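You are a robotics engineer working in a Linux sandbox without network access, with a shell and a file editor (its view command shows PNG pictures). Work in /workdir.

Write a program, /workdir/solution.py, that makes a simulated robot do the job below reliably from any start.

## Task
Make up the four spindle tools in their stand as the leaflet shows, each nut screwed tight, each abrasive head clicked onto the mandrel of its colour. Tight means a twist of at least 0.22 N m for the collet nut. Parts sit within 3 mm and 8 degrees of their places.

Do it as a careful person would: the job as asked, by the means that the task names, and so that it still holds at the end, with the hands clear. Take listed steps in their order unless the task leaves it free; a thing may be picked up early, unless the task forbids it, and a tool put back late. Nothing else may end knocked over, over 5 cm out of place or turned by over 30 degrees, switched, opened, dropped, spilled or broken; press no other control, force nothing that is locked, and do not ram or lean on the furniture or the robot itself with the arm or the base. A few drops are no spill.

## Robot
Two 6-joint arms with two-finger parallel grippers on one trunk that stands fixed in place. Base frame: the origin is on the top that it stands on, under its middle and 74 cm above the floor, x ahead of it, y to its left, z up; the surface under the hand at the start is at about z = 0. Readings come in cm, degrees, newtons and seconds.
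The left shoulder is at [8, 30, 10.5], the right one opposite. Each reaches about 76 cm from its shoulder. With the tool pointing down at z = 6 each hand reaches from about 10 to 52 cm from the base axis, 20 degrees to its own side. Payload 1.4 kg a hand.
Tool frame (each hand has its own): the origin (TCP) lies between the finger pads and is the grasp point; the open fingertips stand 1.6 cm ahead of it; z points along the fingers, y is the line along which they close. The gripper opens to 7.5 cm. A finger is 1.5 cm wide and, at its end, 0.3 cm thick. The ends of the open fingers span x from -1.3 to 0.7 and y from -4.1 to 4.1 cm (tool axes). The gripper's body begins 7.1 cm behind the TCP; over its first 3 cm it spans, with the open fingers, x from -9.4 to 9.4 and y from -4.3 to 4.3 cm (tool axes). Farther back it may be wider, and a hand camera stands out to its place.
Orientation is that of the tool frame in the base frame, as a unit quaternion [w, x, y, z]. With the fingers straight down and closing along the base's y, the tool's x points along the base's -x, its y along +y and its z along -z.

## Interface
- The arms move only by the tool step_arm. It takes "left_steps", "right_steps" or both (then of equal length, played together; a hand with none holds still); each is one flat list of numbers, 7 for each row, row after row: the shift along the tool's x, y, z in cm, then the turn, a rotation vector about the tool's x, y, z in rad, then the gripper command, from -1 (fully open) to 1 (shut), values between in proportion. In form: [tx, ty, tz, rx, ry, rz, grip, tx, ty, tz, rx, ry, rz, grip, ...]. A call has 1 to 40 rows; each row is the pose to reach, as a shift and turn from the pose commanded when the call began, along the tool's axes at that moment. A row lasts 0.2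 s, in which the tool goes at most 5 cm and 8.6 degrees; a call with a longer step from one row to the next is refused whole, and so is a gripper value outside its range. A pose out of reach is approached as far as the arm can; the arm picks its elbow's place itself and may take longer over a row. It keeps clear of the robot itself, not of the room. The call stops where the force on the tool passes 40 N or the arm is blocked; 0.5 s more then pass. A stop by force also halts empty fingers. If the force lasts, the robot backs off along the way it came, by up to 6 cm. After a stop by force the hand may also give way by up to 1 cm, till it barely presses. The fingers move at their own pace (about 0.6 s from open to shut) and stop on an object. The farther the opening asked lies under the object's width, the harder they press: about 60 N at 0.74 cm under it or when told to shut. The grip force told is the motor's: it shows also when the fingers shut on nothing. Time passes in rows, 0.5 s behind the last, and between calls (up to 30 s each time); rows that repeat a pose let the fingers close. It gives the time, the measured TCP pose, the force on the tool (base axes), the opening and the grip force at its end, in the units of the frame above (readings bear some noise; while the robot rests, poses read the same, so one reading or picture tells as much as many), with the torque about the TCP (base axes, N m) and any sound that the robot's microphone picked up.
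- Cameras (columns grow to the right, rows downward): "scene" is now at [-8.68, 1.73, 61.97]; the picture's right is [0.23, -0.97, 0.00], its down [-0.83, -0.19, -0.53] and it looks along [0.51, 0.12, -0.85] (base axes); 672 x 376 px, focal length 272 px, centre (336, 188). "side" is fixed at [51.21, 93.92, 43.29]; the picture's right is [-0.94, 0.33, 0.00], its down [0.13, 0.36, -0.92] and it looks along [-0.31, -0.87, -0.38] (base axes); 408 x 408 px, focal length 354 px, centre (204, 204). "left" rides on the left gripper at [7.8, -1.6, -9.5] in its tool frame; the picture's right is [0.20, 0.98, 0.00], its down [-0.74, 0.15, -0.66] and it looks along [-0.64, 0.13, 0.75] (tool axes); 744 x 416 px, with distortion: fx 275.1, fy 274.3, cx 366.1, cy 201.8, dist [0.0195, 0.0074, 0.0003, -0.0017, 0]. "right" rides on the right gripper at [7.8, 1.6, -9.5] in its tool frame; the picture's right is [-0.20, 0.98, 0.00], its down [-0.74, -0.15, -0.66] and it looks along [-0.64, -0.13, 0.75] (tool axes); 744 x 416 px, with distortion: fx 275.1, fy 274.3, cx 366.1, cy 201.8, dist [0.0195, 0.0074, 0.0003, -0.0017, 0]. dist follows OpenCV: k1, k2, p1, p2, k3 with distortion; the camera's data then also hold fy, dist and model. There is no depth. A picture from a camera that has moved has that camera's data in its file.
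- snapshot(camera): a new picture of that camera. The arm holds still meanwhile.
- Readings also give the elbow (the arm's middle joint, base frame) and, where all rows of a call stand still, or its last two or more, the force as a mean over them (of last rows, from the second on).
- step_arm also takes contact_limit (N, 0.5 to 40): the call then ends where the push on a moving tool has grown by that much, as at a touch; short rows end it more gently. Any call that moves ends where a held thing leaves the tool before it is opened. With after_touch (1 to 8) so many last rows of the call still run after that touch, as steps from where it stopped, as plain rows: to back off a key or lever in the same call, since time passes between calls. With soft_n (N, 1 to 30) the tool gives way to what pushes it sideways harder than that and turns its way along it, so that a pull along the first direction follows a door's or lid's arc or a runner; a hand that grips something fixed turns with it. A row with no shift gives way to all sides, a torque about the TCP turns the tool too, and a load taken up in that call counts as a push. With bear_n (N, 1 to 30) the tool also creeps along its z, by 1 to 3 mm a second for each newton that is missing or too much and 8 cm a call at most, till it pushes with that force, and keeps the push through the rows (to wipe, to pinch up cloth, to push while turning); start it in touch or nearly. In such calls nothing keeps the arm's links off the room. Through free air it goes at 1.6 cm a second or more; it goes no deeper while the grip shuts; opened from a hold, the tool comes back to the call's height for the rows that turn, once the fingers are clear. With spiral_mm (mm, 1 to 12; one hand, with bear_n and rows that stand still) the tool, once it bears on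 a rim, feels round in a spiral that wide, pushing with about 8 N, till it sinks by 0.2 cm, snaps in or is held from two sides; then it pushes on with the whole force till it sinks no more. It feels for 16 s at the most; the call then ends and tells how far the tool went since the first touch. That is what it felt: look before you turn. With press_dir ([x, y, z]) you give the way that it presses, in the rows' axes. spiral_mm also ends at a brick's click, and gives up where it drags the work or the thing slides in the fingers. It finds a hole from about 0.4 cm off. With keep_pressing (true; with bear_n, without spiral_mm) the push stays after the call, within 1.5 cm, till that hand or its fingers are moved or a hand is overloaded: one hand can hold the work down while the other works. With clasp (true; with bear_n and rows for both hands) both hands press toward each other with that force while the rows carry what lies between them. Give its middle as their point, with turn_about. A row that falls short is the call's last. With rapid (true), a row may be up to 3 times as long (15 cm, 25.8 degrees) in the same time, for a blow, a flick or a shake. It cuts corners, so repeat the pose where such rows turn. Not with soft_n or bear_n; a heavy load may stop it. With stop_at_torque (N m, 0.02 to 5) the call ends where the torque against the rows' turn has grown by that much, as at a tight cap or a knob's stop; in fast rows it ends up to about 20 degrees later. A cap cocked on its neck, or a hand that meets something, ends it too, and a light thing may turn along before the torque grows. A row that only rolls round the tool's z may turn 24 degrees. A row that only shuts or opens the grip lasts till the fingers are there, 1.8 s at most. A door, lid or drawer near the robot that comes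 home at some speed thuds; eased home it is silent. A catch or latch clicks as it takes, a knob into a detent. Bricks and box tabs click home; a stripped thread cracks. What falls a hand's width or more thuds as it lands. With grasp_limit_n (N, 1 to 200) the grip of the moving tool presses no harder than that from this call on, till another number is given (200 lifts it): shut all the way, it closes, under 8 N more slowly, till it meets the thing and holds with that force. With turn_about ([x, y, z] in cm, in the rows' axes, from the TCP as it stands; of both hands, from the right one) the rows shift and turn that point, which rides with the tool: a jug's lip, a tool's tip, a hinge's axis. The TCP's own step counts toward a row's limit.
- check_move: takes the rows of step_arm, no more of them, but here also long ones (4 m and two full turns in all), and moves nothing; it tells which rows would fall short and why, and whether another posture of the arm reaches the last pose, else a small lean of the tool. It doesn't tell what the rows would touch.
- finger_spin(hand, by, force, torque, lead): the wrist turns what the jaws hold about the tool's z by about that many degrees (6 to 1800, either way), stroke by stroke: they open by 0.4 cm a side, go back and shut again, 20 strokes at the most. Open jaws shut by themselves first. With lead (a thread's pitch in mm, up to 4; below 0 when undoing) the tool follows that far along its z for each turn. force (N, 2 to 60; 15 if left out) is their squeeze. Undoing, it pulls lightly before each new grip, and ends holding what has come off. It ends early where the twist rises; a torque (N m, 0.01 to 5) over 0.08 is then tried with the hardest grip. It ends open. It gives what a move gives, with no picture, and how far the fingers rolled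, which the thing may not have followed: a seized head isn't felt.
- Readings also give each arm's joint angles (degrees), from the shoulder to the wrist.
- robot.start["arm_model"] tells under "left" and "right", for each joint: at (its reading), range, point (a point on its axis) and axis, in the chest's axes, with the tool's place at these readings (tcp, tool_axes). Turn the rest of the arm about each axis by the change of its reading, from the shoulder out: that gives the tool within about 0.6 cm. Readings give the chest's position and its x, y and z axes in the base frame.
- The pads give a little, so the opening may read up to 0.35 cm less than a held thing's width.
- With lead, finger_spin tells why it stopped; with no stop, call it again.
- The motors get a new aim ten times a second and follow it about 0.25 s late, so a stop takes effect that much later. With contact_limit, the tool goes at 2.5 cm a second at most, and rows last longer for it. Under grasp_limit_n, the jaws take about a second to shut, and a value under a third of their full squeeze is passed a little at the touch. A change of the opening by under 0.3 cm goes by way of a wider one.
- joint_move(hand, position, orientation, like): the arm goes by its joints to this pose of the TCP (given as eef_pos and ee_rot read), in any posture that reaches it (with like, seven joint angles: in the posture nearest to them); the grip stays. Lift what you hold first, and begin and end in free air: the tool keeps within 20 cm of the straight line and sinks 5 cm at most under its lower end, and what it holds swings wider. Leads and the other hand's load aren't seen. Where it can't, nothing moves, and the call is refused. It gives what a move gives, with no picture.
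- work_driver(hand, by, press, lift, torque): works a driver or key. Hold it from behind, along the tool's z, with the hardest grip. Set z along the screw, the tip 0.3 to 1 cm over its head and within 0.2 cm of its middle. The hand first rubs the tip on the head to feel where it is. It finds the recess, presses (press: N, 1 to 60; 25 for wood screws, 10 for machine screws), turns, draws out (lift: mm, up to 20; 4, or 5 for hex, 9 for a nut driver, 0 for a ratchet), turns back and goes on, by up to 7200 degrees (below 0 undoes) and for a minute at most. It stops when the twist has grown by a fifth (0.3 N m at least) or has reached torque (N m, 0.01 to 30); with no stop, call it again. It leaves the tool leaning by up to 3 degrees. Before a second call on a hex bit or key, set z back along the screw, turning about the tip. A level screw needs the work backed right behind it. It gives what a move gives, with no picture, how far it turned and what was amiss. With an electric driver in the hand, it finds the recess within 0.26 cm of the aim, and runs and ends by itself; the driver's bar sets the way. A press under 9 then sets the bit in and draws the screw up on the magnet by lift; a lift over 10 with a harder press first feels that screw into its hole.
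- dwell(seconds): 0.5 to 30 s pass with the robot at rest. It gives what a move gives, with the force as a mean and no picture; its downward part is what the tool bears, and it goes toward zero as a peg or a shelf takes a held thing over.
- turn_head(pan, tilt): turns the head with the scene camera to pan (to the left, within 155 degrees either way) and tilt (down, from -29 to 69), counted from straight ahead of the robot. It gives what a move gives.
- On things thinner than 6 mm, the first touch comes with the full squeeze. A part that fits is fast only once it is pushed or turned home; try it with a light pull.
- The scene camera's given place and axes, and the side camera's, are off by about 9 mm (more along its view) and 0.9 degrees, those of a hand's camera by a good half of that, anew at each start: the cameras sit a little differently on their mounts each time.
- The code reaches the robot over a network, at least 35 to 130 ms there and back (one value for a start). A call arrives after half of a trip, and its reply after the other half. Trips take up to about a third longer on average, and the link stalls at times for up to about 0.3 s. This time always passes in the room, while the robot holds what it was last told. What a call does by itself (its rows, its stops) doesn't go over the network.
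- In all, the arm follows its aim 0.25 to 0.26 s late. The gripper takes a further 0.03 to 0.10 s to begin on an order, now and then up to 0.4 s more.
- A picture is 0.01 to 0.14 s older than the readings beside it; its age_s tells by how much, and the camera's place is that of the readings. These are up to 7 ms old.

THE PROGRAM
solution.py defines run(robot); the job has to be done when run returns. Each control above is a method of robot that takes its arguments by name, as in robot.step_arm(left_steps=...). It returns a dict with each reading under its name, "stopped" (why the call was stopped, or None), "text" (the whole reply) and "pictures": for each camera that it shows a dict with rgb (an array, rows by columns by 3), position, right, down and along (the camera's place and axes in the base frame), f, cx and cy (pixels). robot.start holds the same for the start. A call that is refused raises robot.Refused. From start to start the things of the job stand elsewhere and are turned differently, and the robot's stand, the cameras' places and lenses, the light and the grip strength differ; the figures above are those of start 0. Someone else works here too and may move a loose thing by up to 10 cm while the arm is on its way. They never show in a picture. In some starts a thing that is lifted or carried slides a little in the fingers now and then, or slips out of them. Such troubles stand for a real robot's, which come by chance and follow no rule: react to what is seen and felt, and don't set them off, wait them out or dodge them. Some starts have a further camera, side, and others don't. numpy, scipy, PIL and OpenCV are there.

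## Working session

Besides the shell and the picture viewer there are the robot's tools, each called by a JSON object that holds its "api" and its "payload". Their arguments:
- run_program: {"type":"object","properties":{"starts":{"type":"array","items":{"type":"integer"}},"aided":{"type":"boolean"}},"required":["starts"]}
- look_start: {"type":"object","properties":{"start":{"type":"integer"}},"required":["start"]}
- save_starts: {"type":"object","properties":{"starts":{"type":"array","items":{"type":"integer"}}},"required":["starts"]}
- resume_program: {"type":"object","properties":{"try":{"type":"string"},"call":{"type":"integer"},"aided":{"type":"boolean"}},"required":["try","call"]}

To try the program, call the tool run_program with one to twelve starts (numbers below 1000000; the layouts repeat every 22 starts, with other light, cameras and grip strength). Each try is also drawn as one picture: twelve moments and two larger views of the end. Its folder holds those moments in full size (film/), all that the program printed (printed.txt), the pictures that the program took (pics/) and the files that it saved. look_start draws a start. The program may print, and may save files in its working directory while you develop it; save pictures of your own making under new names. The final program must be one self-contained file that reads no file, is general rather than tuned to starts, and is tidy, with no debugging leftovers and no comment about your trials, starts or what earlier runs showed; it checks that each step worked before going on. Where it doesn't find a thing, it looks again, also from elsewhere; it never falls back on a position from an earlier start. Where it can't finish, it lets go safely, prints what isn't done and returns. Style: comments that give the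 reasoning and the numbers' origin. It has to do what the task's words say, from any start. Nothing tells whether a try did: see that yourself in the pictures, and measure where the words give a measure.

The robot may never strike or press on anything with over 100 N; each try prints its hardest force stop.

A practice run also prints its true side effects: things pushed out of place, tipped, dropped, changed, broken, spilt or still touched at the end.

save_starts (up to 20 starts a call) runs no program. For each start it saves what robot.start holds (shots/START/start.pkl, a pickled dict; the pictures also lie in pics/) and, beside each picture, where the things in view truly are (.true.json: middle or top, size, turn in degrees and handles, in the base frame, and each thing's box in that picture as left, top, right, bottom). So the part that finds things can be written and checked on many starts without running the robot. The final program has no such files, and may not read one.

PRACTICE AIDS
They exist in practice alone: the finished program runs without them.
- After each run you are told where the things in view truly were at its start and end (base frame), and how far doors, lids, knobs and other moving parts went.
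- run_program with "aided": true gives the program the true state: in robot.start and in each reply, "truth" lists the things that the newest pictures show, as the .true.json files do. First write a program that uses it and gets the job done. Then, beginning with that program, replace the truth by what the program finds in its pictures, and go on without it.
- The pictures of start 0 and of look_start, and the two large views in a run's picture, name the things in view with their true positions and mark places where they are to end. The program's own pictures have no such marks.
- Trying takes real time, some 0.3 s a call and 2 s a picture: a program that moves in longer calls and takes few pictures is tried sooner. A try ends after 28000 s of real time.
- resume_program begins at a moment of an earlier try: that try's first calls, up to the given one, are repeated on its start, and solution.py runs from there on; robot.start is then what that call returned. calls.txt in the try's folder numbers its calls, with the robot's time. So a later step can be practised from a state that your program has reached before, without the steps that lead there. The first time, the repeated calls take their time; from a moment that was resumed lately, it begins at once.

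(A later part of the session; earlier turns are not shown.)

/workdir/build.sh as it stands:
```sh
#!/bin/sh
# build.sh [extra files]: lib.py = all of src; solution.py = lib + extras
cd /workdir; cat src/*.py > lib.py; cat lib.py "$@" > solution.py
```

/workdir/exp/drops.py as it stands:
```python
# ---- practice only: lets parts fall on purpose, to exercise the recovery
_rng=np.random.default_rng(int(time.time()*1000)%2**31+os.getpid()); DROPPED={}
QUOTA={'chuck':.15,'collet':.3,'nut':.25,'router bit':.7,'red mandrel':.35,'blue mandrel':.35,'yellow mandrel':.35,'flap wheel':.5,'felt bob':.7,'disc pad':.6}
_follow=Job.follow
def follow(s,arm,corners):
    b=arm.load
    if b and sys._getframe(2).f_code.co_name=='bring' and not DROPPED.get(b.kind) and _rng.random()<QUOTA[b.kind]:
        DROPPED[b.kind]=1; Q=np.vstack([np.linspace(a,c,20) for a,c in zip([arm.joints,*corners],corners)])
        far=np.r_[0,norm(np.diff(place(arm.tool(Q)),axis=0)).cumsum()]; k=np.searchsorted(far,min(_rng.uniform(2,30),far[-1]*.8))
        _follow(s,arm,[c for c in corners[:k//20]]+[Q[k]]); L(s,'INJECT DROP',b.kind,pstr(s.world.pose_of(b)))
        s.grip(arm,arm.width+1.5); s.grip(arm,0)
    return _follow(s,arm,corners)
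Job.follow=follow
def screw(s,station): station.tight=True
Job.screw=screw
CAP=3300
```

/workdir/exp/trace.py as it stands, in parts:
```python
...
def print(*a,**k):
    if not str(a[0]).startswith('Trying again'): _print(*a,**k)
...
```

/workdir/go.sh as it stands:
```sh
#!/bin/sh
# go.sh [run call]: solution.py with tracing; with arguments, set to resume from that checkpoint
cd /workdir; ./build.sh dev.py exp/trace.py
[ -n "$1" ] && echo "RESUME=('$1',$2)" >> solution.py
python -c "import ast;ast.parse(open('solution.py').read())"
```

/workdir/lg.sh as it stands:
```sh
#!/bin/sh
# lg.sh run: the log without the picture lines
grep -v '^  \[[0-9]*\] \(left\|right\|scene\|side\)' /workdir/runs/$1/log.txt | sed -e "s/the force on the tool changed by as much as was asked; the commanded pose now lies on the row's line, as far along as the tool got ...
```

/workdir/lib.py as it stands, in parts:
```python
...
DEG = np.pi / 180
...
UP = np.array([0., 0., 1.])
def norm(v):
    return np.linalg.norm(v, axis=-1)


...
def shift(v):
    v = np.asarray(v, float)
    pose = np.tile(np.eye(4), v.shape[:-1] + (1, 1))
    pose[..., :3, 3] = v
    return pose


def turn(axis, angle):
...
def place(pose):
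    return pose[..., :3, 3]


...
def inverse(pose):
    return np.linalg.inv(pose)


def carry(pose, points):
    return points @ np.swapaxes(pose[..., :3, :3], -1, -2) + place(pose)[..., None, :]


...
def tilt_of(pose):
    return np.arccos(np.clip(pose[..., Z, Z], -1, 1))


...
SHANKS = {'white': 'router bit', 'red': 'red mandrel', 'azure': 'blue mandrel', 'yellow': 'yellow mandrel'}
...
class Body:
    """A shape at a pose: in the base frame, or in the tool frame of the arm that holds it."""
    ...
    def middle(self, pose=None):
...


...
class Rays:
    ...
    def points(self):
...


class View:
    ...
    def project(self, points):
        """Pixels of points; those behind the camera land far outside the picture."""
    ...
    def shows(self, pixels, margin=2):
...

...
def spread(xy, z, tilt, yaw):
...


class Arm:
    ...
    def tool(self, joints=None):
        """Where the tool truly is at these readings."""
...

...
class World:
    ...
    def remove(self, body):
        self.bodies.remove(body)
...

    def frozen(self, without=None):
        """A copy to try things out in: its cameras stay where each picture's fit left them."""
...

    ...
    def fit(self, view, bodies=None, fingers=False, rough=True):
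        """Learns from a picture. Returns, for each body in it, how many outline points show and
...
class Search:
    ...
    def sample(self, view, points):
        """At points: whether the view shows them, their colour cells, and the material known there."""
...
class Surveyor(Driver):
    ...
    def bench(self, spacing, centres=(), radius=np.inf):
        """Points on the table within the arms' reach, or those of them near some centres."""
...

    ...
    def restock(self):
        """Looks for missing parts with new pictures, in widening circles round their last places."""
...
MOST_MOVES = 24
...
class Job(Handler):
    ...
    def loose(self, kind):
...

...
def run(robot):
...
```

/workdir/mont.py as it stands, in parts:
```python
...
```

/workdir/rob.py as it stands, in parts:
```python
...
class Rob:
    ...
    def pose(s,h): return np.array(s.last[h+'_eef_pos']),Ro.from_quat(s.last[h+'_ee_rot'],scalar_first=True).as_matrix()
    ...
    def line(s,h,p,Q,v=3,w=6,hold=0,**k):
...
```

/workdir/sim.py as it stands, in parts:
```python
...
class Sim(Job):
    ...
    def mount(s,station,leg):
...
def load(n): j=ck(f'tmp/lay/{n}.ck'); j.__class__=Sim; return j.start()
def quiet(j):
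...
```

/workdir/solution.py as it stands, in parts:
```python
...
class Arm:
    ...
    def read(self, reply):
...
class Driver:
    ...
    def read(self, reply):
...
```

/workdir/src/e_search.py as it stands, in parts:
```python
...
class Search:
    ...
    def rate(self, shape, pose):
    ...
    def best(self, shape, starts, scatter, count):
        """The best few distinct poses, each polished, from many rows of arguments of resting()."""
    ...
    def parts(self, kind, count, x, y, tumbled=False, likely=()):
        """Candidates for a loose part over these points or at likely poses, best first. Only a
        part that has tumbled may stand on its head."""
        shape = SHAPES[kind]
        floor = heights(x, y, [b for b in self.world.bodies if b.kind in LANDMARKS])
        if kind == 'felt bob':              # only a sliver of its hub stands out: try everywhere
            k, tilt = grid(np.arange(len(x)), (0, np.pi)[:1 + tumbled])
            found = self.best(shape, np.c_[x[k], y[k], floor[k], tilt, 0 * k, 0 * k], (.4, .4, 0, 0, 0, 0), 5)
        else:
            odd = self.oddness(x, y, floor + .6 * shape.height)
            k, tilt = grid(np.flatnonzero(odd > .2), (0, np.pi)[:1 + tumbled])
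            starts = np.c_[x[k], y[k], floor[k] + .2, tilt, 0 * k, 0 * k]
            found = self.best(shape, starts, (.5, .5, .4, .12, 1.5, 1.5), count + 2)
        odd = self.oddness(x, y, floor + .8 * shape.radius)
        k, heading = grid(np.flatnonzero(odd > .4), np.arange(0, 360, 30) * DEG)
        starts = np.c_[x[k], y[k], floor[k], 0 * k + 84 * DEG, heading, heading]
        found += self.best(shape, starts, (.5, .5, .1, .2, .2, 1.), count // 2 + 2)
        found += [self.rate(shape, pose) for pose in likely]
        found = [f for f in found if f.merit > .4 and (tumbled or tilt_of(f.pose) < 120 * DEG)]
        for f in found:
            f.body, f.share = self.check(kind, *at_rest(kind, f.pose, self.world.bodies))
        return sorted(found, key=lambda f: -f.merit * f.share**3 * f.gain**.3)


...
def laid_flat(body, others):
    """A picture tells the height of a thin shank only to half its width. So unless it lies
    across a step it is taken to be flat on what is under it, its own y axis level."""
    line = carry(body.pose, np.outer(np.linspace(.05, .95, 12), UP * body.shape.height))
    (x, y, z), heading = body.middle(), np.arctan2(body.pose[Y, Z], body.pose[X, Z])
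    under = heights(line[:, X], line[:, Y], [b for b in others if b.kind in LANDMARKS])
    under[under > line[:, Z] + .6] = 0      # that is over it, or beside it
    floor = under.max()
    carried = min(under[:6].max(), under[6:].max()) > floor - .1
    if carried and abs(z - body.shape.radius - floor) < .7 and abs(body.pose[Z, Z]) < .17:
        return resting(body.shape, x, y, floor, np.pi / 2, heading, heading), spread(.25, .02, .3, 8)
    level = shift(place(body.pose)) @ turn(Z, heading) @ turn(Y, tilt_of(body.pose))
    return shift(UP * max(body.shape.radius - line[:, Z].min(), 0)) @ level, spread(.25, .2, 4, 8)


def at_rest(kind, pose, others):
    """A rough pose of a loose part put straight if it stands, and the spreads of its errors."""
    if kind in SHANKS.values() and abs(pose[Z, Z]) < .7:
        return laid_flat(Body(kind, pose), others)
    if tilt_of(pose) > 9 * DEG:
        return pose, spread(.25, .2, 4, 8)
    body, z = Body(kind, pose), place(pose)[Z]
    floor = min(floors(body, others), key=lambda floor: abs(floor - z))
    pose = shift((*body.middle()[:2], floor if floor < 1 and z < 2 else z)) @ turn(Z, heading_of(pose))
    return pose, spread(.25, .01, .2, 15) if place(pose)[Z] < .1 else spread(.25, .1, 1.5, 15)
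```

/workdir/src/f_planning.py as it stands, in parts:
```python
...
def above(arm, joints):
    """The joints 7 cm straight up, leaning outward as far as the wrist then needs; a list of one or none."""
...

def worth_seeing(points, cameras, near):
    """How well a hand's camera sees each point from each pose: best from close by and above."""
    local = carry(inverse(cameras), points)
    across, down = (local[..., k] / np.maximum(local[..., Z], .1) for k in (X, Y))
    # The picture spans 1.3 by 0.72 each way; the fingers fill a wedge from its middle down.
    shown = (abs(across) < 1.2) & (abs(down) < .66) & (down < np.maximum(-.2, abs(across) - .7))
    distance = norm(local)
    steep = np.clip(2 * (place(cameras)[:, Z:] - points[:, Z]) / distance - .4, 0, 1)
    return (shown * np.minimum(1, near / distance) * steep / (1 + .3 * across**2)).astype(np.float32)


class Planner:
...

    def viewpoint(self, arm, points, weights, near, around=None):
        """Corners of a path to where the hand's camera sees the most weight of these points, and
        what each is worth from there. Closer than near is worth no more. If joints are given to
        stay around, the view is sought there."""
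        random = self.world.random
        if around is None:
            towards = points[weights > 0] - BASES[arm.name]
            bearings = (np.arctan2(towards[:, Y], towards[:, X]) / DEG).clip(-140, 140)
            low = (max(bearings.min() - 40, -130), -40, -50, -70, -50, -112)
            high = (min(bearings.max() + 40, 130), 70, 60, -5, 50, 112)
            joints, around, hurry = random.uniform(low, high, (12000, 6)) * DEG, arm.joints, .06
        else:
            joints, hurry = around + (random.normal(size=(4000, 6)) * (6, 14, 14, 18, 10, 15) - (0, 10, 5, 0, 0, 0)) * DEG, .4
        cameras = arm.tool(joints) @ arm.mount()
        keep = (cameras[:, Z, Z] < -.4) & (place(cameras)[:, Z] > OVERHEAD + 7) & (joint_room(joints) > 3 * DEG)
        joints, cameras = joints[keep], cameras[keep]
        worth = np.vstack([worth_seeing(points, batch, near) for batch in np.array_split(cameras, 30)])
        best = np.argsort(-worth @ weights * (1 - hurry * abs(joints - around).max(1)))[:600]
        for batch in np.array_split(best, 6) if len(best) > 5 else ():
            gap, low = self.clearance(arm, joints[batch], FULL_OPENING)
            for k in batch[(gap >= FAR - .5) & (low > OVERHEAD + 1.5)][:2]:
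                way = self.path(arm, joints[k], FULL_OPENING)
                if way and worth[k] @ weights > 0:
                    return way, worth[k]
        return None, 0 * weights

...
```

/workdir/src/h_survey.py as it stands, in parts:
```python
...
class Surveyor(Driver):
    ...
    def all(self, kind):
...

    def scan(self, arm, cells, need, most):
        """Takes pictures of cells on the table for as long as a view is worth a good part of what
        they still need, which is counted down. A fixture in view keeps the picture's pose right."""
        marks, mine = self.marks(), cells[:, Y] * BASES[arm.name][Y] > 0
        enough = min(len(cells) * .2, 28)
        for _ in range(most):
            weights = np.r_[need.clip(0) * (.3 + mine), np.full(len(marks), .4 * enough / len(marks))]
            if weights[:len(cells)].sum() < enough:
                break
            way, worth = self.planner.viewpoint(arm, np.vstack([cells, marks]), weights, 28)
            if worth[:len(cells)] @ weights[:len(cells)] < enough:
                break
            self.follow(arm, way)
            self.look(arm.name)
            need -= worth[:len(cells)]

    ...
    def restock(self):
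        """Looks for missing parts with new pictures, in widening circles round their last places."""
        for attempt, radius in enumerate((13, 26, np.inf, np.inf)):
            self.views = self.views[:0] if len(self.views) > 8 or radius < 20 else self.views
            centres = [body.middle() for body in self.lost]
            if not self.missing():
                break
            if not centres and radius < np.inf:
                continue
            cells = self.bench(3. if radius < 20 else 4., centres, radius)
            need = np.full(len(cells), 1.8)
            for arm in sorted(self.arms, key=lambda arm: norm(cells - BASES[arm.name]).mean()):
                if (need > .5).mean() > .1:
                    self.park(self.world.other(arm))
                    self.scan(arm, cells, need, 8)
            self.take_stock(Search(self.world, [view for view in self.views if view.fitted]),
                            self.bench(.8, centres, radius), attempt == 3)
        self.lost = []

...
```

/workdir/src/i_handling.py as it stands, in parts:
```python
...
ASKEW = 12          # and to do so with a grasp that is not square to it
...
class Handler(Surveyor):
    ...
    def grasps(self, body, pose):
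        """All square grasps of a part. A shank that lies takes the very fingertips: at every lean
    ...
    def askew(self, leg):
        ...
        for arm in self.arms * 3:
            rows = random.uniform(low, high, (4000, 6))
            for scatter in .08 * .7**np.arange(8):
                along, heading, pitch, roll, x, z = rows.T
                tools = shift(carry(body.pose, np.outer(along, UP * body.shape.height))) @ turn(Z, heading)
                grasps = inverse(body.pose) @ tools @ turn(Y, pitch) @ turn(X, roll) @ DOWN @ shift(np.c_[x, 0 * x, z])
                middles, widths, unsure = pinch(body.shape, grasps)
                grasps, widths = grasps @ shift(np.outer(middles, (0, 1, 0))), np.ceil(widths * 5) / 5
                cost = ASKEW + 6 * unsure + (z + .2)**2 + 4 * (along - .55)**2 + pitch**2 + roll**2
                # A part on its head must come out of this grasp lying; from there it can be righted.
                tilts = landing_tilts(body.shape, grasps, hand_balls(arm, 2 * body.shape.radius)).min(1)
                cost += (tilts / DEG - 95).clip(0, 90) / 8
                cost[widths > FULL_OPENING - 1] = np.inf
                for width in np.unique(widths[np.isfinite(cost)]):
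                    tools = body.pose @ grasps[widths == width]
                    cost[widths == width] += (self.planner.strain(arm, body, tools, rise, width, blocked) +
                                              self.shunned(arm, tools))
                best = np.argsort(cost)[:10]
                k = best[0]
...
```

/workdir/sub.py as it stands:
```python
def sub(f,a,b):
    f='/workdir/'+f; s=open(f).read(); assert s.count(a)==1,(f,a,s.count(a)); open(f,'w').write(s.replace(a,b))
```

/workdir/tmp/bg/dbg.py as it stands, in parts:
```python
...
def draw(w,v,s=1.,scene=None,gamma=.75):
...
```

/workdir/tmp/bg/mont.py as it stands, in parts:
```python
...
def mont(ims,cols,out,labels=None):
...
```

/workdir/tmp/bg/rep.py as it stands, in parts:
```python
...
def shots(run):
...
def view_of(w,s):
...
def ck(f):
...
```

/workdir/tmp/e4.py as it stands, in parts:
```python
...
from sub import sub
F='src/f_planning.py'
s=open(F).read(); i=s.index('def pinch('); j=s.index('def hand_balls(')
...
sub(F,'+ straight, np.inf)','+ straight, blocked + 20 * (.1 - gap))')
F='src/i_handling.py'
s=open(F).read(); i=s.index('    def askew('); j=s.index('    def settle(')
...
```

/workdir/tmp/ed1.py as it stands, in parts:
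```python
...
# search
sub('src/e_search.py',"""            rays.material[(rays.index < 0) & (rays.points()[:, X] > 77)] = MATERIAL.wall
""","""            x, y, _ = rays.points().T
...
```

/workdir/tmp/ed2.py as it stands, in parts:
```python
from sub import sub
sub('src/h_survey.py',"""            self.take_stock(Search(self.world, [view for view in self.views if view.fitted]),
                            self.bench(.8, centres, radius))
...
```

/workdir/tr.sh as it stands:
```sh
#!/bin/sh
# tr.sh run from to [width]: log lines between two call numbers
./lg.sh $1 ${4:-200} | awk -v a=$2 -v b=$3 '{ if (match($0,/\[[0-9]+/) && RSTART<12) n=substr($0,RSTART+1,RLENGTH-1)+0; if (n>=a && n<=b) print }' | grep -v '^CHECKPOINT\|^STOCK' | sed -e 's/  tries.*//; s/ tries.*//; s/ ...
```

```bash
cd /workdir; ./tr.sh 030_start24 718 900 210 | grep -v 'search \(router\|flap\|disc\)' | head -40; echo; ./tr.sh 030_start35 537 700 210 | grep -i 'felt' | head -24
```

```text
[718 t1461] INJECT DROP felt bob (17.57,1.54,6.21) t3.0 y-63.8
TROUBLE [720] the felt bob slipped out of the fingers
[720 t1463] LOSE felt bob (17.57,1.49,6.27) t3.2 y-63.9
[720 t1463] RESTOCK {'flap wheel': 1, 'felt bob': 1} ['(17.57,1.49,6.27) t3.2 y-63.9']
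  search felt bob 0s (29,9,2.5) t104 g24 m2.9 s0.23 | (27,10,5.0) t179 g15 m1.0 s0.23
[728 t1490] stock taken; missing {'flap wheel': 1, 'felt bob': 1}
  search felt bob 1s (29,9,2.1) t98 g84 m3.3 s0.48 | (29,9,1.6) t87 g86 m2.4 s0.38 | (31,7,0.0) t0 g10 m1.1 s0.12 | (31,-9,5.0) t180 g5 m0.5 s0.00 | (34,4,6.0) t0 g2 m1.3 s0.00 | (35,-18,11.0) t180 g1 m0.7 s0.0
[742 t1526] stock taken; missing {'flap wheel': 1, 'felt bob': 1}
  search felt bob 2s (29,9,1.7) t91 g72 m3.2 s0.50 | (29,8,3.3) t122 g39 m1.5 s0.28 | (61,-19,5.0) t180 g6 m1.3 s0.00 | (31,7,0.0) t0 g4 m0.5 s0.00 | (33,-19,6.0) t0 g1 m1.4 s0.00
[775 t1599] stock taken; missing {'flap wheel': 1}
[813 t1698] stock taken; missing {'flap wheel': 1}
[813 t1698] leg felt bob (29.55,9.36,1.65) t90.9 y-37.1 left lean-136 cost inf 
[813 t1698] leg disc pad (50.70,-12.49,3.23) t177.5 y-51.1 left lean-136 cost inf 
[813 t1698] leg felt bob (29.55,9.36,1.65) t90.9 y-37.1 right lean70 cost 13.1 ASKEW 72 w5.4
[813 t1698] leg disc pad (50.70,-12.49,3.23) t177.5 y-51.1 right lean-166 cost 12.9 ASKEW 0 w5.2
[816 t1725] see disc pad (50.59,-12.31,3.18) t176.9 y-51.2 share 0.97
[818 t1727] see disc pad (50.63,-12.51,3.24) t174.9 y-51.2 share 0.83
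[822 t1733] took (-0.32,0.00,-0.80) t14.7 y-105.4 w4.87 F[-4.6, -2.7, -1.9] T[0.02, -0.03, -0.02]
[824 t1734] see disc pad H (-0.54,0.02,-1.01) t18.1 y-105.2 share 0.66 -> (50.72,-12.31,6.53) t178.3 y-51.1
[825 t1748] SET DOWN (15.00,0.67,3.07) t178.3 y28.9
[826 t1748] see disc pad H (-0.50,0.03,-1.09) t19.0 y-105.0 share 0.61 -> (15.13,0.68,6.32) t178.7 y28.5
  [828] step_arm {'contact_limit': 9} stopped in row 5 (right hand): TOUCH ["stopped in row 5 (right hand): TOUCH"]
[830 t1754] leg felt bob (29.55,9.36,1.64) t90.9 y-37.4 left lean-136 cost inf 
[830 t1754] leg disc pad (15.00,0.67,3.07) t178.3 y28.7 left lean-136 cost inf 
[830 t1754] leg felt bob (29.55,9.36,1.64) t90.9 y-37.4 right lean71 cost 13.1 ASKEW 71 w5.4
[830 t1754] leg disc pad (15.00,0.67,3.07) t178.3 y28.7 left lean-174 cost 12.9 ASKEW 0 w5.2
[834 t1790] see disc pad (15.04,0.68,3.21) t178.3 y28.7 share 0.95
[836 t1793] see disc pad (15.06,0.70,3.25) t177.4 y28.7 share 0.94
[839 t1798] took (-0.33,0.00,-0.92) t5.8 y47.1 w4.87 F[0.2, -1.4, 0.6] T[0.02, -0.01, -0.02]
[841 t1799] see disc pad H (-0.33,-0.00,-0.92) t4.9 y47.1 share 0.74 -> (15.06,0.82,6.36) t176.7 y28.8
[842 t1810] SET DOWN (21.00,8.67,3.14) t176.7 y68.8
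[843 t1810] see disc pad H (-0.41,-0.01,-0.90) t5.6 y47.1 share 0.89 -> (20.96,8.38,6.50) t176.9 y68.7
  [845] step_arm {'contact_limit': 9} stopped in row 5 (left hand): TOUCH ["stopped in row 5 (left hand): TOUCH"]
[847 t1816] leg felt bob (29.55,9.37,1.66) t91.6 y-37.6 left lean-136 cost inf 
[847 t1816] leg disc pad (21.00,8.67,3.14) t176.7 y69.0 left lean-136 cost inf 
[847 t1816] leg felt bob (29.55,9.37,1.66) t91.6 y-37.6 right lean71 cost 13.1 ASKEW 70 w5.4
[847 t1816] leg disc pad (21.00,8.67,3.14) t176.7 y69.0 left lean-177 cost 12.8 ASKEW 0 w5.2
[849 t1839] see disc pad (21.04,8.75,3.15) t176.3 y69.0 share 0.98
[852 t1843] see disc pad (21.00,8.75,3.25) t177.6 y69.1 share 0.93
[855 t1848] took (0.10,0.00,-0.91) t3.1 y57.5 w4.82 F[0.2, -0.1, 1.4] T[-0.01, -0.02, -0.02]

[537 t1075] INJECT DROP felt bob (26.90,10.22,13.77) t10.1 y1.8
TROUBLE [539] the felt bob slipped out of the fingers
[539 t1078] LOSE felt bob (27.08,10.23,13.86) t10.5 y2.0
[539 t1078] RESTOCK {'felt bob': 1} ['(27.08,10.23,13.86) t10.5 y2.0']
  search felt bob 0s 
[548 t1096] stock taken; missing {'felt bob': 1}
  search felt bob 1s (6,8,2.9) t113 g41 m3.2 s0.39 | (7,9,5.1) t178 g39 m2.6 s0.18 | (7,7,3.6) t127 g32 m3.1 s0.16 | (5,4,0.0) t0 g15 m3.3 s0.00 | (6,7,1.6) t88 g70 m3.8 s0.00
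[561 t1126] stock taken; missing {'felt bob': 1}
  search felt bob 2s (6,7,1.4) t82 g20 m3.4 s0.37 | (6,6,2.3) t101 g7 m0.9 s0.11
[596 t1210] stock taken; missing {'felt bob': 1}
  search felt bob 2s (6,7,1.6) t89 g63 m3.4 s0.59 | (32,8,1.9) t75 g5 m1.6 s0.42 | (5,5,0.0) t0 g11 m1.4 s0.00 | (64,20,5.0) t180 g3 m1.5 s0.00
[629 t1289] leg felt bob (5.85,6.70,1.58) t89.0 y7.7 left lean-136 cost inf 
[651 t1338] leg felt bob (5.89,6.67,1.56) t89.6 y10.6 left lean-136 cost inf 
[651 t1338] leg felt bob (5.89,6.67,1.56) t89.6 y10.6 left lean-114 cost 13.1 ASKEW 76 w5.4
[653 t1363] see felt bob (5.75,6.75,1.53) t89.8 y4.4 share 0.87
[653 t1363] leg felt bob (5.75,6.75,1.53) t89.8 y4.4 left lean-110 cost 13.2 ASKEW 70 w5.4
[655 t1376] see felt bob (5.73,6.76,1.51) t90.2 y5.2 share 0.95
[662 t1383] see felt bob H (-1.08,2.20,0.31) t83.2 y-155.0 share 0.77 -> (5.74,6.78,4.63) t90.0 y5.1
[665 t1400] see felt bob H (-0.98,2.20,0.09) t81.4 y-153.9 share 0.96 -> (38.59,50.18,10.73) t92.4 y-90.8
[669 t1406] leg felt bob (38.59,50.15,6.78) t90.0 y-90.0 left lean-24 cost 18.8 
[669 t1406] leg felt bob (38.59,50.15,6.78) t90.0 y-90.0 left lean-32 cost 7.4 RELAY
[672 t1415] see felt bob (38.59,50.15,6.78) t90.0 y-90.0 share 0.0
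[672 t1415] LOSE felt bob (38.59,50.15,6.78) t90.0 y-90.0
  search felt bob 1s (43,47,6.6) t88 g4 m2.2 s0.32 | (40,50,6.6) t90 g4 m0.7 s0.12 | (35,48,5.2) t1 g2 m0.5 s0.12 | (37,48,6.0) t51 g1 m0.5 s0.07 | (43,56,5.0) t180 g1 m1.2 s0.00
```

```bash
cd /workdir; export OMP_NUM_THREADS=1; cat > e1.py <<'E'
from sub import sub
sub('src/e_search.py','''        starts = np.c_[x[k], y[k], floor[k], 0 * k + 84 * DEG, heading, heading]
        found += self.best(shape, starts, (.5, .5, .1, .2, .2, 1.), count // 2 + 2)
''','''        tilt, wobble = (90, 0) if kind == 'felt bob' else (84, 1)       # its hub does not tell its tilt
        starts = np.c_[x[k], y[k], floor[k], 0 * k + tilt * DEG, heading, heading]
        found += self.best(shape, starts, (.5, .5, .1 * wobble, .2 * wobble, .2, 1.), count // 2 + 2)
''')
sub('src/e_search.py','''    if kind in SHANKS.values() and abs(pose[Z, Z]) < .7:
        return laid_flat''','''    if kind in (*SHANKS.values(), 'felt bob') and abs(pose[Z, Z]) < .7:
        return laid_flat''')
sub('src/e_search.py','''    return shift(UP * max(body.shape.radius - line[:, Z].min(), 0)) @ level, spread(.25, .2, 4, 8)
''','''    sunk = max(-carry(level, body.shape.points)[:, Z].min(), 0)
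    return shift(UP * sunk) @ level, spread(.25, .2, 4, 8)
''')
sub('src/i_handling.py','''                cost = ASKEW + 6 * unsure + (z + .2)**2 + 4 * (along - .55)**2 + pitch**2 + roll**2
''','''                cost = ASKEW + 6 * unsure + (z + .2)**2 + 4 * (along - .55)**2 + pitch**2 + roll**2
                cost += 3 * grasps[:, Z, Y]**2          # fingers that close aslant of its axis may turn it
''')
E
python e1.py; ./build.sh; cat > restock.py <<'E'
"""restock.py run kind from to [radius x y]: searches a kind in the recorded pictures of these calls"""
from rep import *
import time
def go(run,kind,a,b,centre=None,radius=np.inf,show=None):
    f=[f for n,f in sorted((int(f.split('_')[-1][:-3]),f) for f in glob.glob(f'runs/{run}/leg_*.ck')) if n<a][-1]
    j=ck(f); w=j.world
    for x in j.loose(kind)[:1]: w.remove(x)
    V=[]
    for s in shots(run):
        if a<=s[0]<=b:
            v=view_of(w,s); w.fit(v)
            if v.fitted: V.append(v)
    P=j.bench(.8,[centre] if centre else (),radius); t=time.process_time(); se=Search(w,V)
    F=se.parts(kind,1,P[:,X],P[:,Y],True)
    print(run[-2:],kind,a,b,len(V),'views',f'{time.process_time()-t:.0f}s',' | '.join(f"({f.body.pose[0,3]:.1f},{f.body.pose[1,3]:.1f},{f.body.pose[2,3]:.1f}) t{tilt_of(f.body.pose)/DEG:.0f} h{np.arctan2(f.body.pose[1,2],f.body.pose[0,2])/DEG:.0f} g{f.gain:.0f} m{f.merit:.1f} s{f.share:.2f}" for f in F[:4]),flush=True)
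    return j,se,F
if __name__=='__main__':
    go('030_start24','felt bob',720,728,(17.5,1.5,0),13); go('030_start24','felt bob',720,742,(17.5,1.5,0),26); go('030_start24','felt bob',743,775)
    go('030_start35','felt bob',539,561,(27,10,0),26); go('030_start35','felt bob',562,596)
    go('030_start28','felt bob',751,775,(55,-32,0),26)
    go('030_start43','felt bob',490,498,(39.5,-13,0),13); go('030_start43','felt bob',490,512,(39.5,-13,0),26)
E
python restock.py
```

```text
24 felt bob 720 728 3 views 1s (29.7,9.0,1.6) t90 h-153 g20 m3.2 s0.39 | (26.9,9.8,5.0) t179 h52 g15 m1.0 s0.21
24 felt bob 720 742 9 views 1s (29.5,9.2,1.6) t90 h-139 g85 m3.6 s0.59 | (28.5,9.5,1.9) t89 h-44 g93 m2.5 s0.40 | (31.1,7.4,0.0) t0 h52 g10 m1.1 s0.08 | (30.7,-9.4,5.0) t180 h0 g4 m0.4 s0.00
24 felt bob 743 775 16 views 2s (29.4,9.4,1.6) t90 h-113 g84 m3.5 s0.50 | (28.8,8.5,1.6) t90 h35 g36 m1.4 s0.31 | (61.3,-18.3,5.0) t180 h0 g5 m1.3 s0.00 | (30.6,6.7,0.0) t0 h0 g4 m0.5 s0.00
35 felt bob 539 561 10 views 2s (6.7,8.6,5.1) t178 h-170 g38 m2.6 s0.17 | (5.8,6.0,1.6) t90 h10 g27 m3.5 s0.09 | (4.6,4.1,0.0) t0 h0 g15 m3.3 s0.00 | (6.5,6.6,1.6) t90 h-145 g60 m3.7 s0.00
35 felt bob 562 596 16 views 2s (5.6,6.7,1.6) t90 h-71 g22 m3.1 s0.31
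28 felt bob 751 775 11 views 1s (62.4,-50.7,1.6) t90 h-57 g112 m3.8 s0.46 | (63.6,-51.8,-0.0) t0 h142 g37 m3.6 s0.41 | (59.7,-49.9,4.9) t180 h144 g42 m1.6 s0.29 | (65.7,-52.5,-0.0) t0 h-120 g31 m3.3 s0.18
43 felt bob 490 498 4 views 0s (37.9,-20.4,0.0) t0 h0 g1 m1.1 s0.00 | (37.8,-20.6,1.6) t90 h-162 g2 m1.8 s0.00 | (36.4,-20.9,1.6) t90 h-3 g1 m1.0 s0.00
43 felt bob 490 512 10 views 1s (38.7,-19.2,-0.0) t0 h-102 g3 m0.9 s0.12 | (61.5,-13.5,5.0) t180 h0 g10 m1.6 s0.00 | (35.7,-21.1,5.0) t180 h0 g0 m0.5 s0.00 | (37.5,-21.6,1.6) t90 h108 g21 m2.9 s0.00
```

```bash
cd /workdir; export OMP_NUM_THREADS=1
cat > a_tmp.py <<'E'
from restock import *
from mont import mont
I=[];N=[]
for args in (('030_start35','felt bob',539,561,(27,10,0),26),('030_start43','felt bob',490,512,(39.5,-13,0),26),('030_start24','felt bob',720,742,(17.5,1.5,0),26)):
    j,se,F=go(*args); f=max((f for f in F if 80<tilt_of(f.pose)/DEG<100),key=lambda f:f.gain); c=Body('felt bob',f.pose).middle(); w=j.world.frozen(); w.bodies.append(f.body); k=0
    for v in sorted(se.drawn,key=lambda v:norm(place(v.pose)-c)):
        u=v.project(c[None])[0]
        if v.shows(u,5) and k<4:
            k+=1; im=np.pad(draw(w,v,2.),((200,200),(200,200),(0,0))); x,y=(u*2+200).astype(int); I.append(im[y-130:y+130,x-150:x+150]); N.append(f'{args[0][-2:]}:{v.n} {se.sample(v,carry(f.pose,f.body.shape.points[::10]))[0].mean():.2f}')
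mont(I,4,'tmp/a.png',N)
E
grep -n 'def draw' dbg.py; python a_tmp.py
```

```text
9:def draw(w,v,s=1.,scene=None,gamma=.75):
35 felt bob 539 561 10 views 2s (6.7,8.6,5.1) t178 h-170 g38 m2.6 s0.17 | (5.8,6.0,1.6) t90 h10 g27 m3.5 s0.09 | (4.6,4.1,0.0) t0 h0 g15 m3.3 s0.00 | (6.5,6.6,1.6) t90 h-145 g60 m3.7 s0.00
43 felt bob 490 512 10 views 2s (38.7,-19.2,-0.0) t0 h-102 g3 m0.9 s0.12 | (61.5,-13.5,5.0) t180 h0 g10 m1.6 s0.00 | (35.7,-21.1,5.0) t180 h0 g0 m0.5 s0.00 | (37.5,-21.6,1.6) t90 h108 g21 m2.9 s0.00
24 felt bob 720 742 9 views 2s (29.5,9.2,1.6) t90 h-139 g85 m3.6 s0.59 | (28.5,9.5,1.9) t89 h-44 g93 m2.5 s0.40 | (31.1,7.4,0.0) t0 h52 g10 m1.1 s0.08 | (30.7,-9.4,5.0) t180 h0 g4 m0.4 s0.00
```

View /workdir/tmp/a.png

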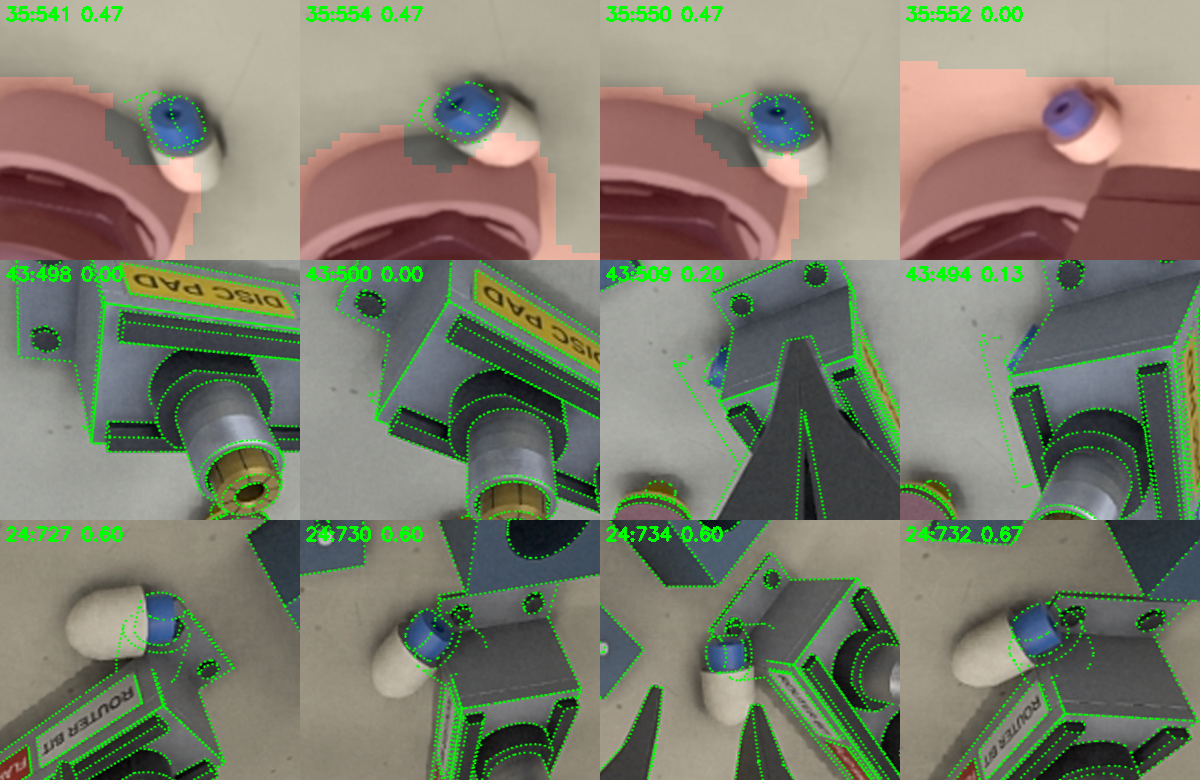

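```bash
cd /workdir; export OMP_NUM_THREADS=1; cat > e1.py <<'E'
from sub import sub
sub('src/e_search.py','''        found += self.best(shape, starts, (.5, .5, .1 * wobble, .2 * wobble, .2, 1.), count // 2 + 2)
        found += [self.rate(shape, pose) for pose in likely]
''','''        lying = self.best(shape, starts, (.5, .5, .1 * wobble, .2 * wobble, .2, 1.), count // 2 + 2)
        if kind == 'felt bob' and tumbled and lying:                    # nor which way it points
            hub = place(lying[0].pose @ shift(UP * .7))
            likely = [*likely, *shift(hub) @ turn(Z, np.arange(20, 360, 20) * DEG) @ shift(-hub) @ lying[0].pose]
        found += lying + [self.rate(shape, pose) for pose in likely]
''')
sub('src/f_planning.py','''def worth_seeing(points, cameras, near):
    """How well a hand's camera sees each point from each pose: best from close by and above."""
''','''def screened(points, eyes, body):
    """For each eye and point, whether the box round a body lies between them."""
    eyes, points = (carry(inverse(body.pose), p).astype(np.float32) for p in (eyes, points))
    sides = np.float32([body.shape.points.min(0) + .3, body.shape.points.max(0) - .3])
    enter, leave = 0, 1
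    for k in (X, Y, Z):
        run = points[:, k] - eyes[:, k, None] + 1e-6
        low, high = ((side[k] - eyes[:, k, None]) / run for side in sides)
        enter, leave = np.maximum(enter, np.minimum(low, high)), np.minimum(leave, np.maximum(low, high))
    return enter < leave


def worth_seeing(points, cameras, near, screens):
    """How well a hand's camera sees each point from each pose: best from close by and above."""
''')
sub('src/f_planning.py','''    distance = norm(local)
    steep =''','''    for body in screens:
        shown &= ~screened(points, place(cameras), body)
    distance = norm(local)
    steep =''')
sub('src/f_planning.py','''    def viewpoint(self, arm, points, weights, near, around=None):''','''    def viewpoint(self, arm, points, weights, near, around=None, screens=()):''')
sub('src/f_planning.py','''worth_seeing(points, batch, near) for''','''worth_seeing(points, batch, near, screens) for''')
sub('src/h_survey.py','''    def scan(self, arm, cells, need, most):''','''    def scan(self, arm, cells, need, most, screens=()):''')
sub('src/h_survey.py','''np.vstack([cells, marks]), weights, 28)''','''np.vstack([cells, marks]), weights, 28, screens=screens)''')
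sub('src/h_survey.py','''                    self.scan(arm, cells, need, 8)
''','''                    # What has fallen often comes to rest against something large, and behind it.
                    self.scan(arm, cells, need, 8, self.all('stand') + self.all('block'))
''')
E
python e1.py; ./build.sh; python restock.py; cat > a_tmp.py <<'E'
from sim import *
j=load(21); quiet(j); P=[]
j.follow=lambda arm,way:(setattr(arm,'joints',way[-1]),P.append(place(arm.tool()@arm.mount()).round()))
for c,r in (((39.5,-13,0),13),((39.5,-13,0),26)):
  for sc in ((),j.all('stand')+j.all('block')):
    cells=j.bench(3. if r<20 else 4.,[c],r); need=np.full(len(cells),1.8); P.clear(); t=time.process_time()
    j.scan(j.arms[1],cells,need,8,sc); print(r,len(sc),len(cells),f'{time.process_time()-t:.1f}s',(need>.5).mean().round(2),(need>1.7).mean().round(2),[tuple(map(int,p)) for p in P])
E
python a_tmp.py
```

```text
24 felt bob 720 728 3 views 3s (29.6,9.3,1.6) t90 h-128 g26 m3.5 s0.97 | (29.5,9.3,1.6) t90 h-127 g18 m2.5 s0.96 | (29.7,9.0,1.6) t90 h-153 g20 m3.2 s0.39 | (29.2,9.6,1.6) t90 h-105 g23 m2.0 s0.34
24 felt bob 720 742 9 views 4s (29.5,9.3,1.6) t90 h-127 g85 m3.6 s0.91 | (29.6,9.3,1.6) t90 h-129 g75 m3.2 s0.94 | (29.5,9.4,1.6) t90 h-126 g73 m2.6 s0.86 | (29.5,9.2,1.6) t90 h-139 g85 m3.6 s0.59
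24 felt bob 743 775 16 views 4s (29.5,9.3,1.6) t90 h-128 g64 m3.4 s0.91 | (29.6,9.3,1.6) t90 h-128 g58 m3.0 s0.90 | (29.4,9.4,1.6) t90 h-113 g84 m3.5 s0.50 | (28.7,9.2,1.6) t90 h-55 g57 m2.6 s0.49
35 felt bob 539 561 10 views 6s (5.9,6.8,1.6) t90 h-86 g46 m3.7 s0.86 | (5.8,6.8,1.6) t90 h-79 g49 m3.5 s0.63 | (5.5,6.6,1.6) t90 h-50 g59 m3.5 s0.30 | (6.2,5.5,1.6) t90 h115 g20 m3.5 s0.25
35 felt bob 562 596 16 views 3s (5.8,6.7,1.6) t90 h-84 g16 m3.0 s0.47 | (5.6,6.7,1.6) t90 h-71 g22 m3.1 s0.31 | (5.4,6.7,1.6) t90 h-50 g10 m1.9 s0.11 | (6.5,6.5,1.6) t90 h-150 g9 m1.0 s0.00
28 felt bob 751 775 11 views 3s (62.1,-51.1,1.6) t90 h-19 g94 m3.6 s0.86 | (62.1,-51.1,1.6) t90 h-23 g101 m3.6 s0.81 | (62.1,-51.3,1.6) t90 h-1 g79 m3.5 s0.56 | (62.4,-50.7,1.6) t90 h-57 g112 m3.8 s0.46
43 felt bob 490 498 4 views 1s (36.6,-21.2,1.6) t90 h38 g2 m1.9 s0.21 | (37.6,-20.2,1.6) t90 h-126 g0 m0.8 s0.31 | (36.5,-20.5,1.6) t90 h-22 g1 m1.0 s0.21 | (37.3,-20.1,1.6) t90 h-102 g0 m0.4 s0.07
43 felt bob 490 512 10 views 5s (37.6,-20.4,1.6) t90 h-131 g12 m2.5 s0.51 | (37.4,-20.4,1.6) t91 h-116 g10 m2.4 s0.39 | (36.7,-21.5,1.6) t90 h51 g18 m2.3 s0.33 | (37.9,-20.7,1.6) t90 h-151 g12 m2.0 s0.32
13 0 58 0.3s 0.12 0.0 [(38, -29, 24), (32, -30, 25), (32, -31, 22), (24, -12, 24)]
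13 2 58 0.4s 0.4 0.16 [(30, -11, 24), (41, -35, 32), (15, -31, 27), (48, -24, 32)]
26 0 131 0.5s 0.46 0.16 [(27, -5, 28), (37, -31, 28), (30, -21, 30), (23, -45, 30), (33, -39, 29)]
26 2 131 0.4s 0.66 0.24 [(25, -48, 28), (44, -41, 28), (32, -26, 24), (33, -45, 32)]
```

```bash
cd /workdir; export OMP_NUM_THREADS=1; (timeout 560 python sim.py 0 1 2 3 4 5 6 7 8 9 10 > tmp/s1.txt 2>&1 &); timeout 560 python sim.py 11 12 13 14 15 16 17 18 19 20 21 > tmp/s2.txt 2>&1; sleep 15; cut -c1-250 tmp/s1.txt tmp/s2.txt
```

```text
0 [4, 5, 5, 5] cpu24 chuL-88~2>(34,44,7)t90:13 chuL52:3 ['S13', 'S13', 'S13', 'S13'] []
1 [4, 5, 5, 5] cpu30 chuL40:2 chuR44:2 colL52:3 colL-59~61>(32,13,1)t90:18 colL68:4 nutR-12:4 ['S13', 'S13', 'S13', 'S12'] []
2 [4, 5, 5, 5] cpu17 colL-20:4 felR-4>(15,0,0)t0:6 ['S13', 'S13', 'S13', 'S13'] []
3 [4, 5, 5, 5] cpu22 chuL-82~14>(38,36,7)t90:13 chuL52:3 ['S13', 'S13', 'S13', 'S13'] []
4 [4, 5, 5, 5] cpu9 nutL44:4 nutR44:4 ['S13', 'S13', 'S13', 'S13'] []
5 [4, 5, 5, 5] cpu8 chuL52:3 ['S13', 'S13', 'S13', 'S13'] []
6 [4, 5, 5, 5] cpu11 rouR40:2 ['S13', 'S13', 'S13', 'S13'] []
7 [4, 5, 5, 5] cpu14 chuL52:2 colR40:2 colL56:4 flaR0>(23,-5,0)t0:6 ['S13', 'S13', 'S13', 'S13'] []
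8 [4, 5, 5, 5] cpu11 colL44:3 nutL-12:4 nutL48:5 felR36:7 ['S13', 'S13', 'S13', 'S13'] []
9 [4, 5, 5, 5] cpu24 chuL52:3 chuL88>(31,40,5)t0:8 nutL40:3 ['S12', 'S13', 'S13', 'S13'] ['no free path for the left arm.']
10 [4, 5, 5, 5] cpu17 colL-18~11>(15,2,0)t0:13 ['S13', 'S13', 'S13', 'S13'] []
11 [4, 5, 5, 5] cpu13 chuR48:2 ['S13', 'S13', 'S13', 'S13'] []
12 [4, 5, 5, 5] cpu41 colL73~27>(36,50,5)t0:15 disR32:5 flaR108>(12,-9,2)t90:12 flaL-40>(13,-8,0)t0:7 ['S13', 'S13', 'S13', 'S13'] []
13 [4, 5, 5, 5] cpu8 nutR44:4 ['S13', 'S13', 'S13', 'S13'] []
14 [4, 5, 5, 5] cpu56 colR31~18:14 colR12~24>(13,8,0)t0:14 disL44>(13,-8,0)t0:7 ['S13', 'S13', 'S12', 'S12'] ['no free path for the right arm.']
15 [4, 5, 5, 5] cpu13  ['S13', 'S13', 'S13', 'S13'] []
16 [4, 5, 5, 5] cpu15 chuR40:1 nutR40:4 felR48>(13,8,0)t0:6 ['S12', 'S13', 'S13', 'S12'] []
17 [4, 5, 5, 5] cpu8 nutL44:3 ['S13', 'S13', 'S13', 'S13'] []
18 [4, 5, 5, 5] cpu12 felR16>(15,1,0)t0:5 ['S12', 'S13', 'S13', 'S13'] []
19 [4, 5, 5, 5] cpu18 chuR-48>(15,-2,0)t0:7 nutR48:4 nutR-20:4 nutR-4>(15,0,0)t0:8 ['S13', 'S12', 'S12', 'S13'] []
20 [4, 5, 5, 5] cpu8 rouR40:2 ['S13', 'S13', 'S13', 'S13'] []
21 [4, 5, 5, 5] cpu7  ['S13', 'S12', 'S13', 'S13'] []
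```

```bash
cd /workdir; export OMP_NUM_THREADS=1; cat tmp/s1.txt; cat > e1.py <<'E'
from sub import sub
sub('exp/drops.py',"QUOTA={'chuck':.15,'collet':.3,'nut':.25,'router bit':.7,'red mandrel':.35,'blue mandrel':.35,'yellow mandrel':.35,'flap wheel':.5,'felt bob':.7,'disc pad':.6}",
"QUOTA={'chuck':.05,'collet':.15,'nut':.05,'router bit':.55,'red mandrel':.3,'blue mandrel':.3,'yellow mandrel':.3,'flap wheel':.5,'felt bob':.5,'disc pad':.5}; MOST_MOVES=16")
sub('exp/drops.py','CAP=3300','CAP=2600')
E
python e1.py; ./build.sh dev.py exp/trace.py exp/drops.py; cat replay.py | head -30; ./go.sh; timeout 500 python replay.py 029_start25 110 2>&1 | tail -5
```

```text
1 [4, 5, 5, 5] cpu30 chuL40:2 chuR44:2 colL52:3 colL-92~64>(38,-0,6)t90:16 colR-24:4 nutR-12:4 ['S13', 'S13', 'S13', 'S12'] []
9 [4, 5, 5, 5] cpu24 chuL52:3 chuL88>(31,40,5)t0:8 rouL48:3 nutL40:3 ['S12', 'S13', 'S13', 'S13'] ['no free path for the left arm.']
14 [4, 5, 5, 5] cpu151 colR32~19:14 colR11~25:15 colR33~17:18 colR11~24:18 colR27~22:21 colR13~25:22 colR34~23:24 colR12~24:26 colR25~21>(19,12,0)t0:27 disL44>(13,-8,0)t0:7 ['S13', 'S13', 'S12', 'S12'] ['no free path for the right arm.']
12 [4, 5, 5, 5] cpu34 colL172~87>(38,50,6)t90:13 colL-28:4 disR32:5 flaR108>(12,-9,2)t90:12 flaL-40>(13,-8,0)t0:7 ['S13', 'S13', 'S13', 'S13'] []
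"""replay.py RUN LASTCALL [checkpoint call]: runs solution.py against a recorded try (smoke test); log in tmp/replay/"""
import sys,os,pickle,glob,json,cv2,runpy,shutil
run,last=sys.argv[1],int(sys.argv[2]); D=f'/workdir/runs/{run}'
calls=pickle.load(open(f'{D}/calls.pkl','rb'))
files=sorted([f for f in glob.glob(f'{D}/pics/*.png') if not os.path.basename(f).startswith('000_')],key=lambda f:int(os.path.basename(f).split('_')[0]))
pics=dict(zip([n for n,c in enumerate(calls) if c[0]=='snapshot'],files))
class Done(BaseException): pass
class R:
    Refused=RuntimeError
    start=pickle.load(open(f"/workdir/shots/{int(run.split('start')[1])%22}/start.pkl",'rb'))
    n=int(sys.argv[3]) if len(sys.argv)>3 else 0
    reply=start
    def step_arm(s,**k):
        if s.n>=last: raise Done
        if calls[s.n][0]!='snapshot': s.reply=calls[s.n][2]; s.n+=1
        return s.reply
    turn_head=dwell=step_arm
    def snapshot(s,camera):
        while calls[s.n][0]!='snapshot' or calls[s.n][1]['camera']!=camera:
            if calls[s.n][0]!='snapshot': s.reply=calls[s.n][2]
            s.n+=1
            if s.n>=last: raise Done
        f=sys._getframe(1)
        while not hasattr(f.f_locals.get('self'),'planner'): f=f.f_back
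        f.f_locals['self'].read(s.reply)
        p=json.load(open(pics[s.n][:-4]+'.json')); p['rgb']=cv2.imread(pics[s.n])[...,::-1].copy(); s.n+=1
        return {'pictures':{camera:p},'text':'','stopped':None}
shutil.rmtree('/workdir/tmp/replay',ignore_errors=True); os.makedirs('/workdir/tmp/replay'); os.chdir('/workdir/tmp/replay')
G=runpy.run_path('/workdir/solution.py')
if len(sys.argv)>3: G['run'].__globals__['RESUME']=(run,R.n)
replayed
```

```bash
cd /workdir; ./build.sh dev.py exp/trace.py exp/drops.py; python -c "import ast;ast.parse(open('solution.py').read())"; cp -r src tmp/src_031
```

```text
(no output)
```

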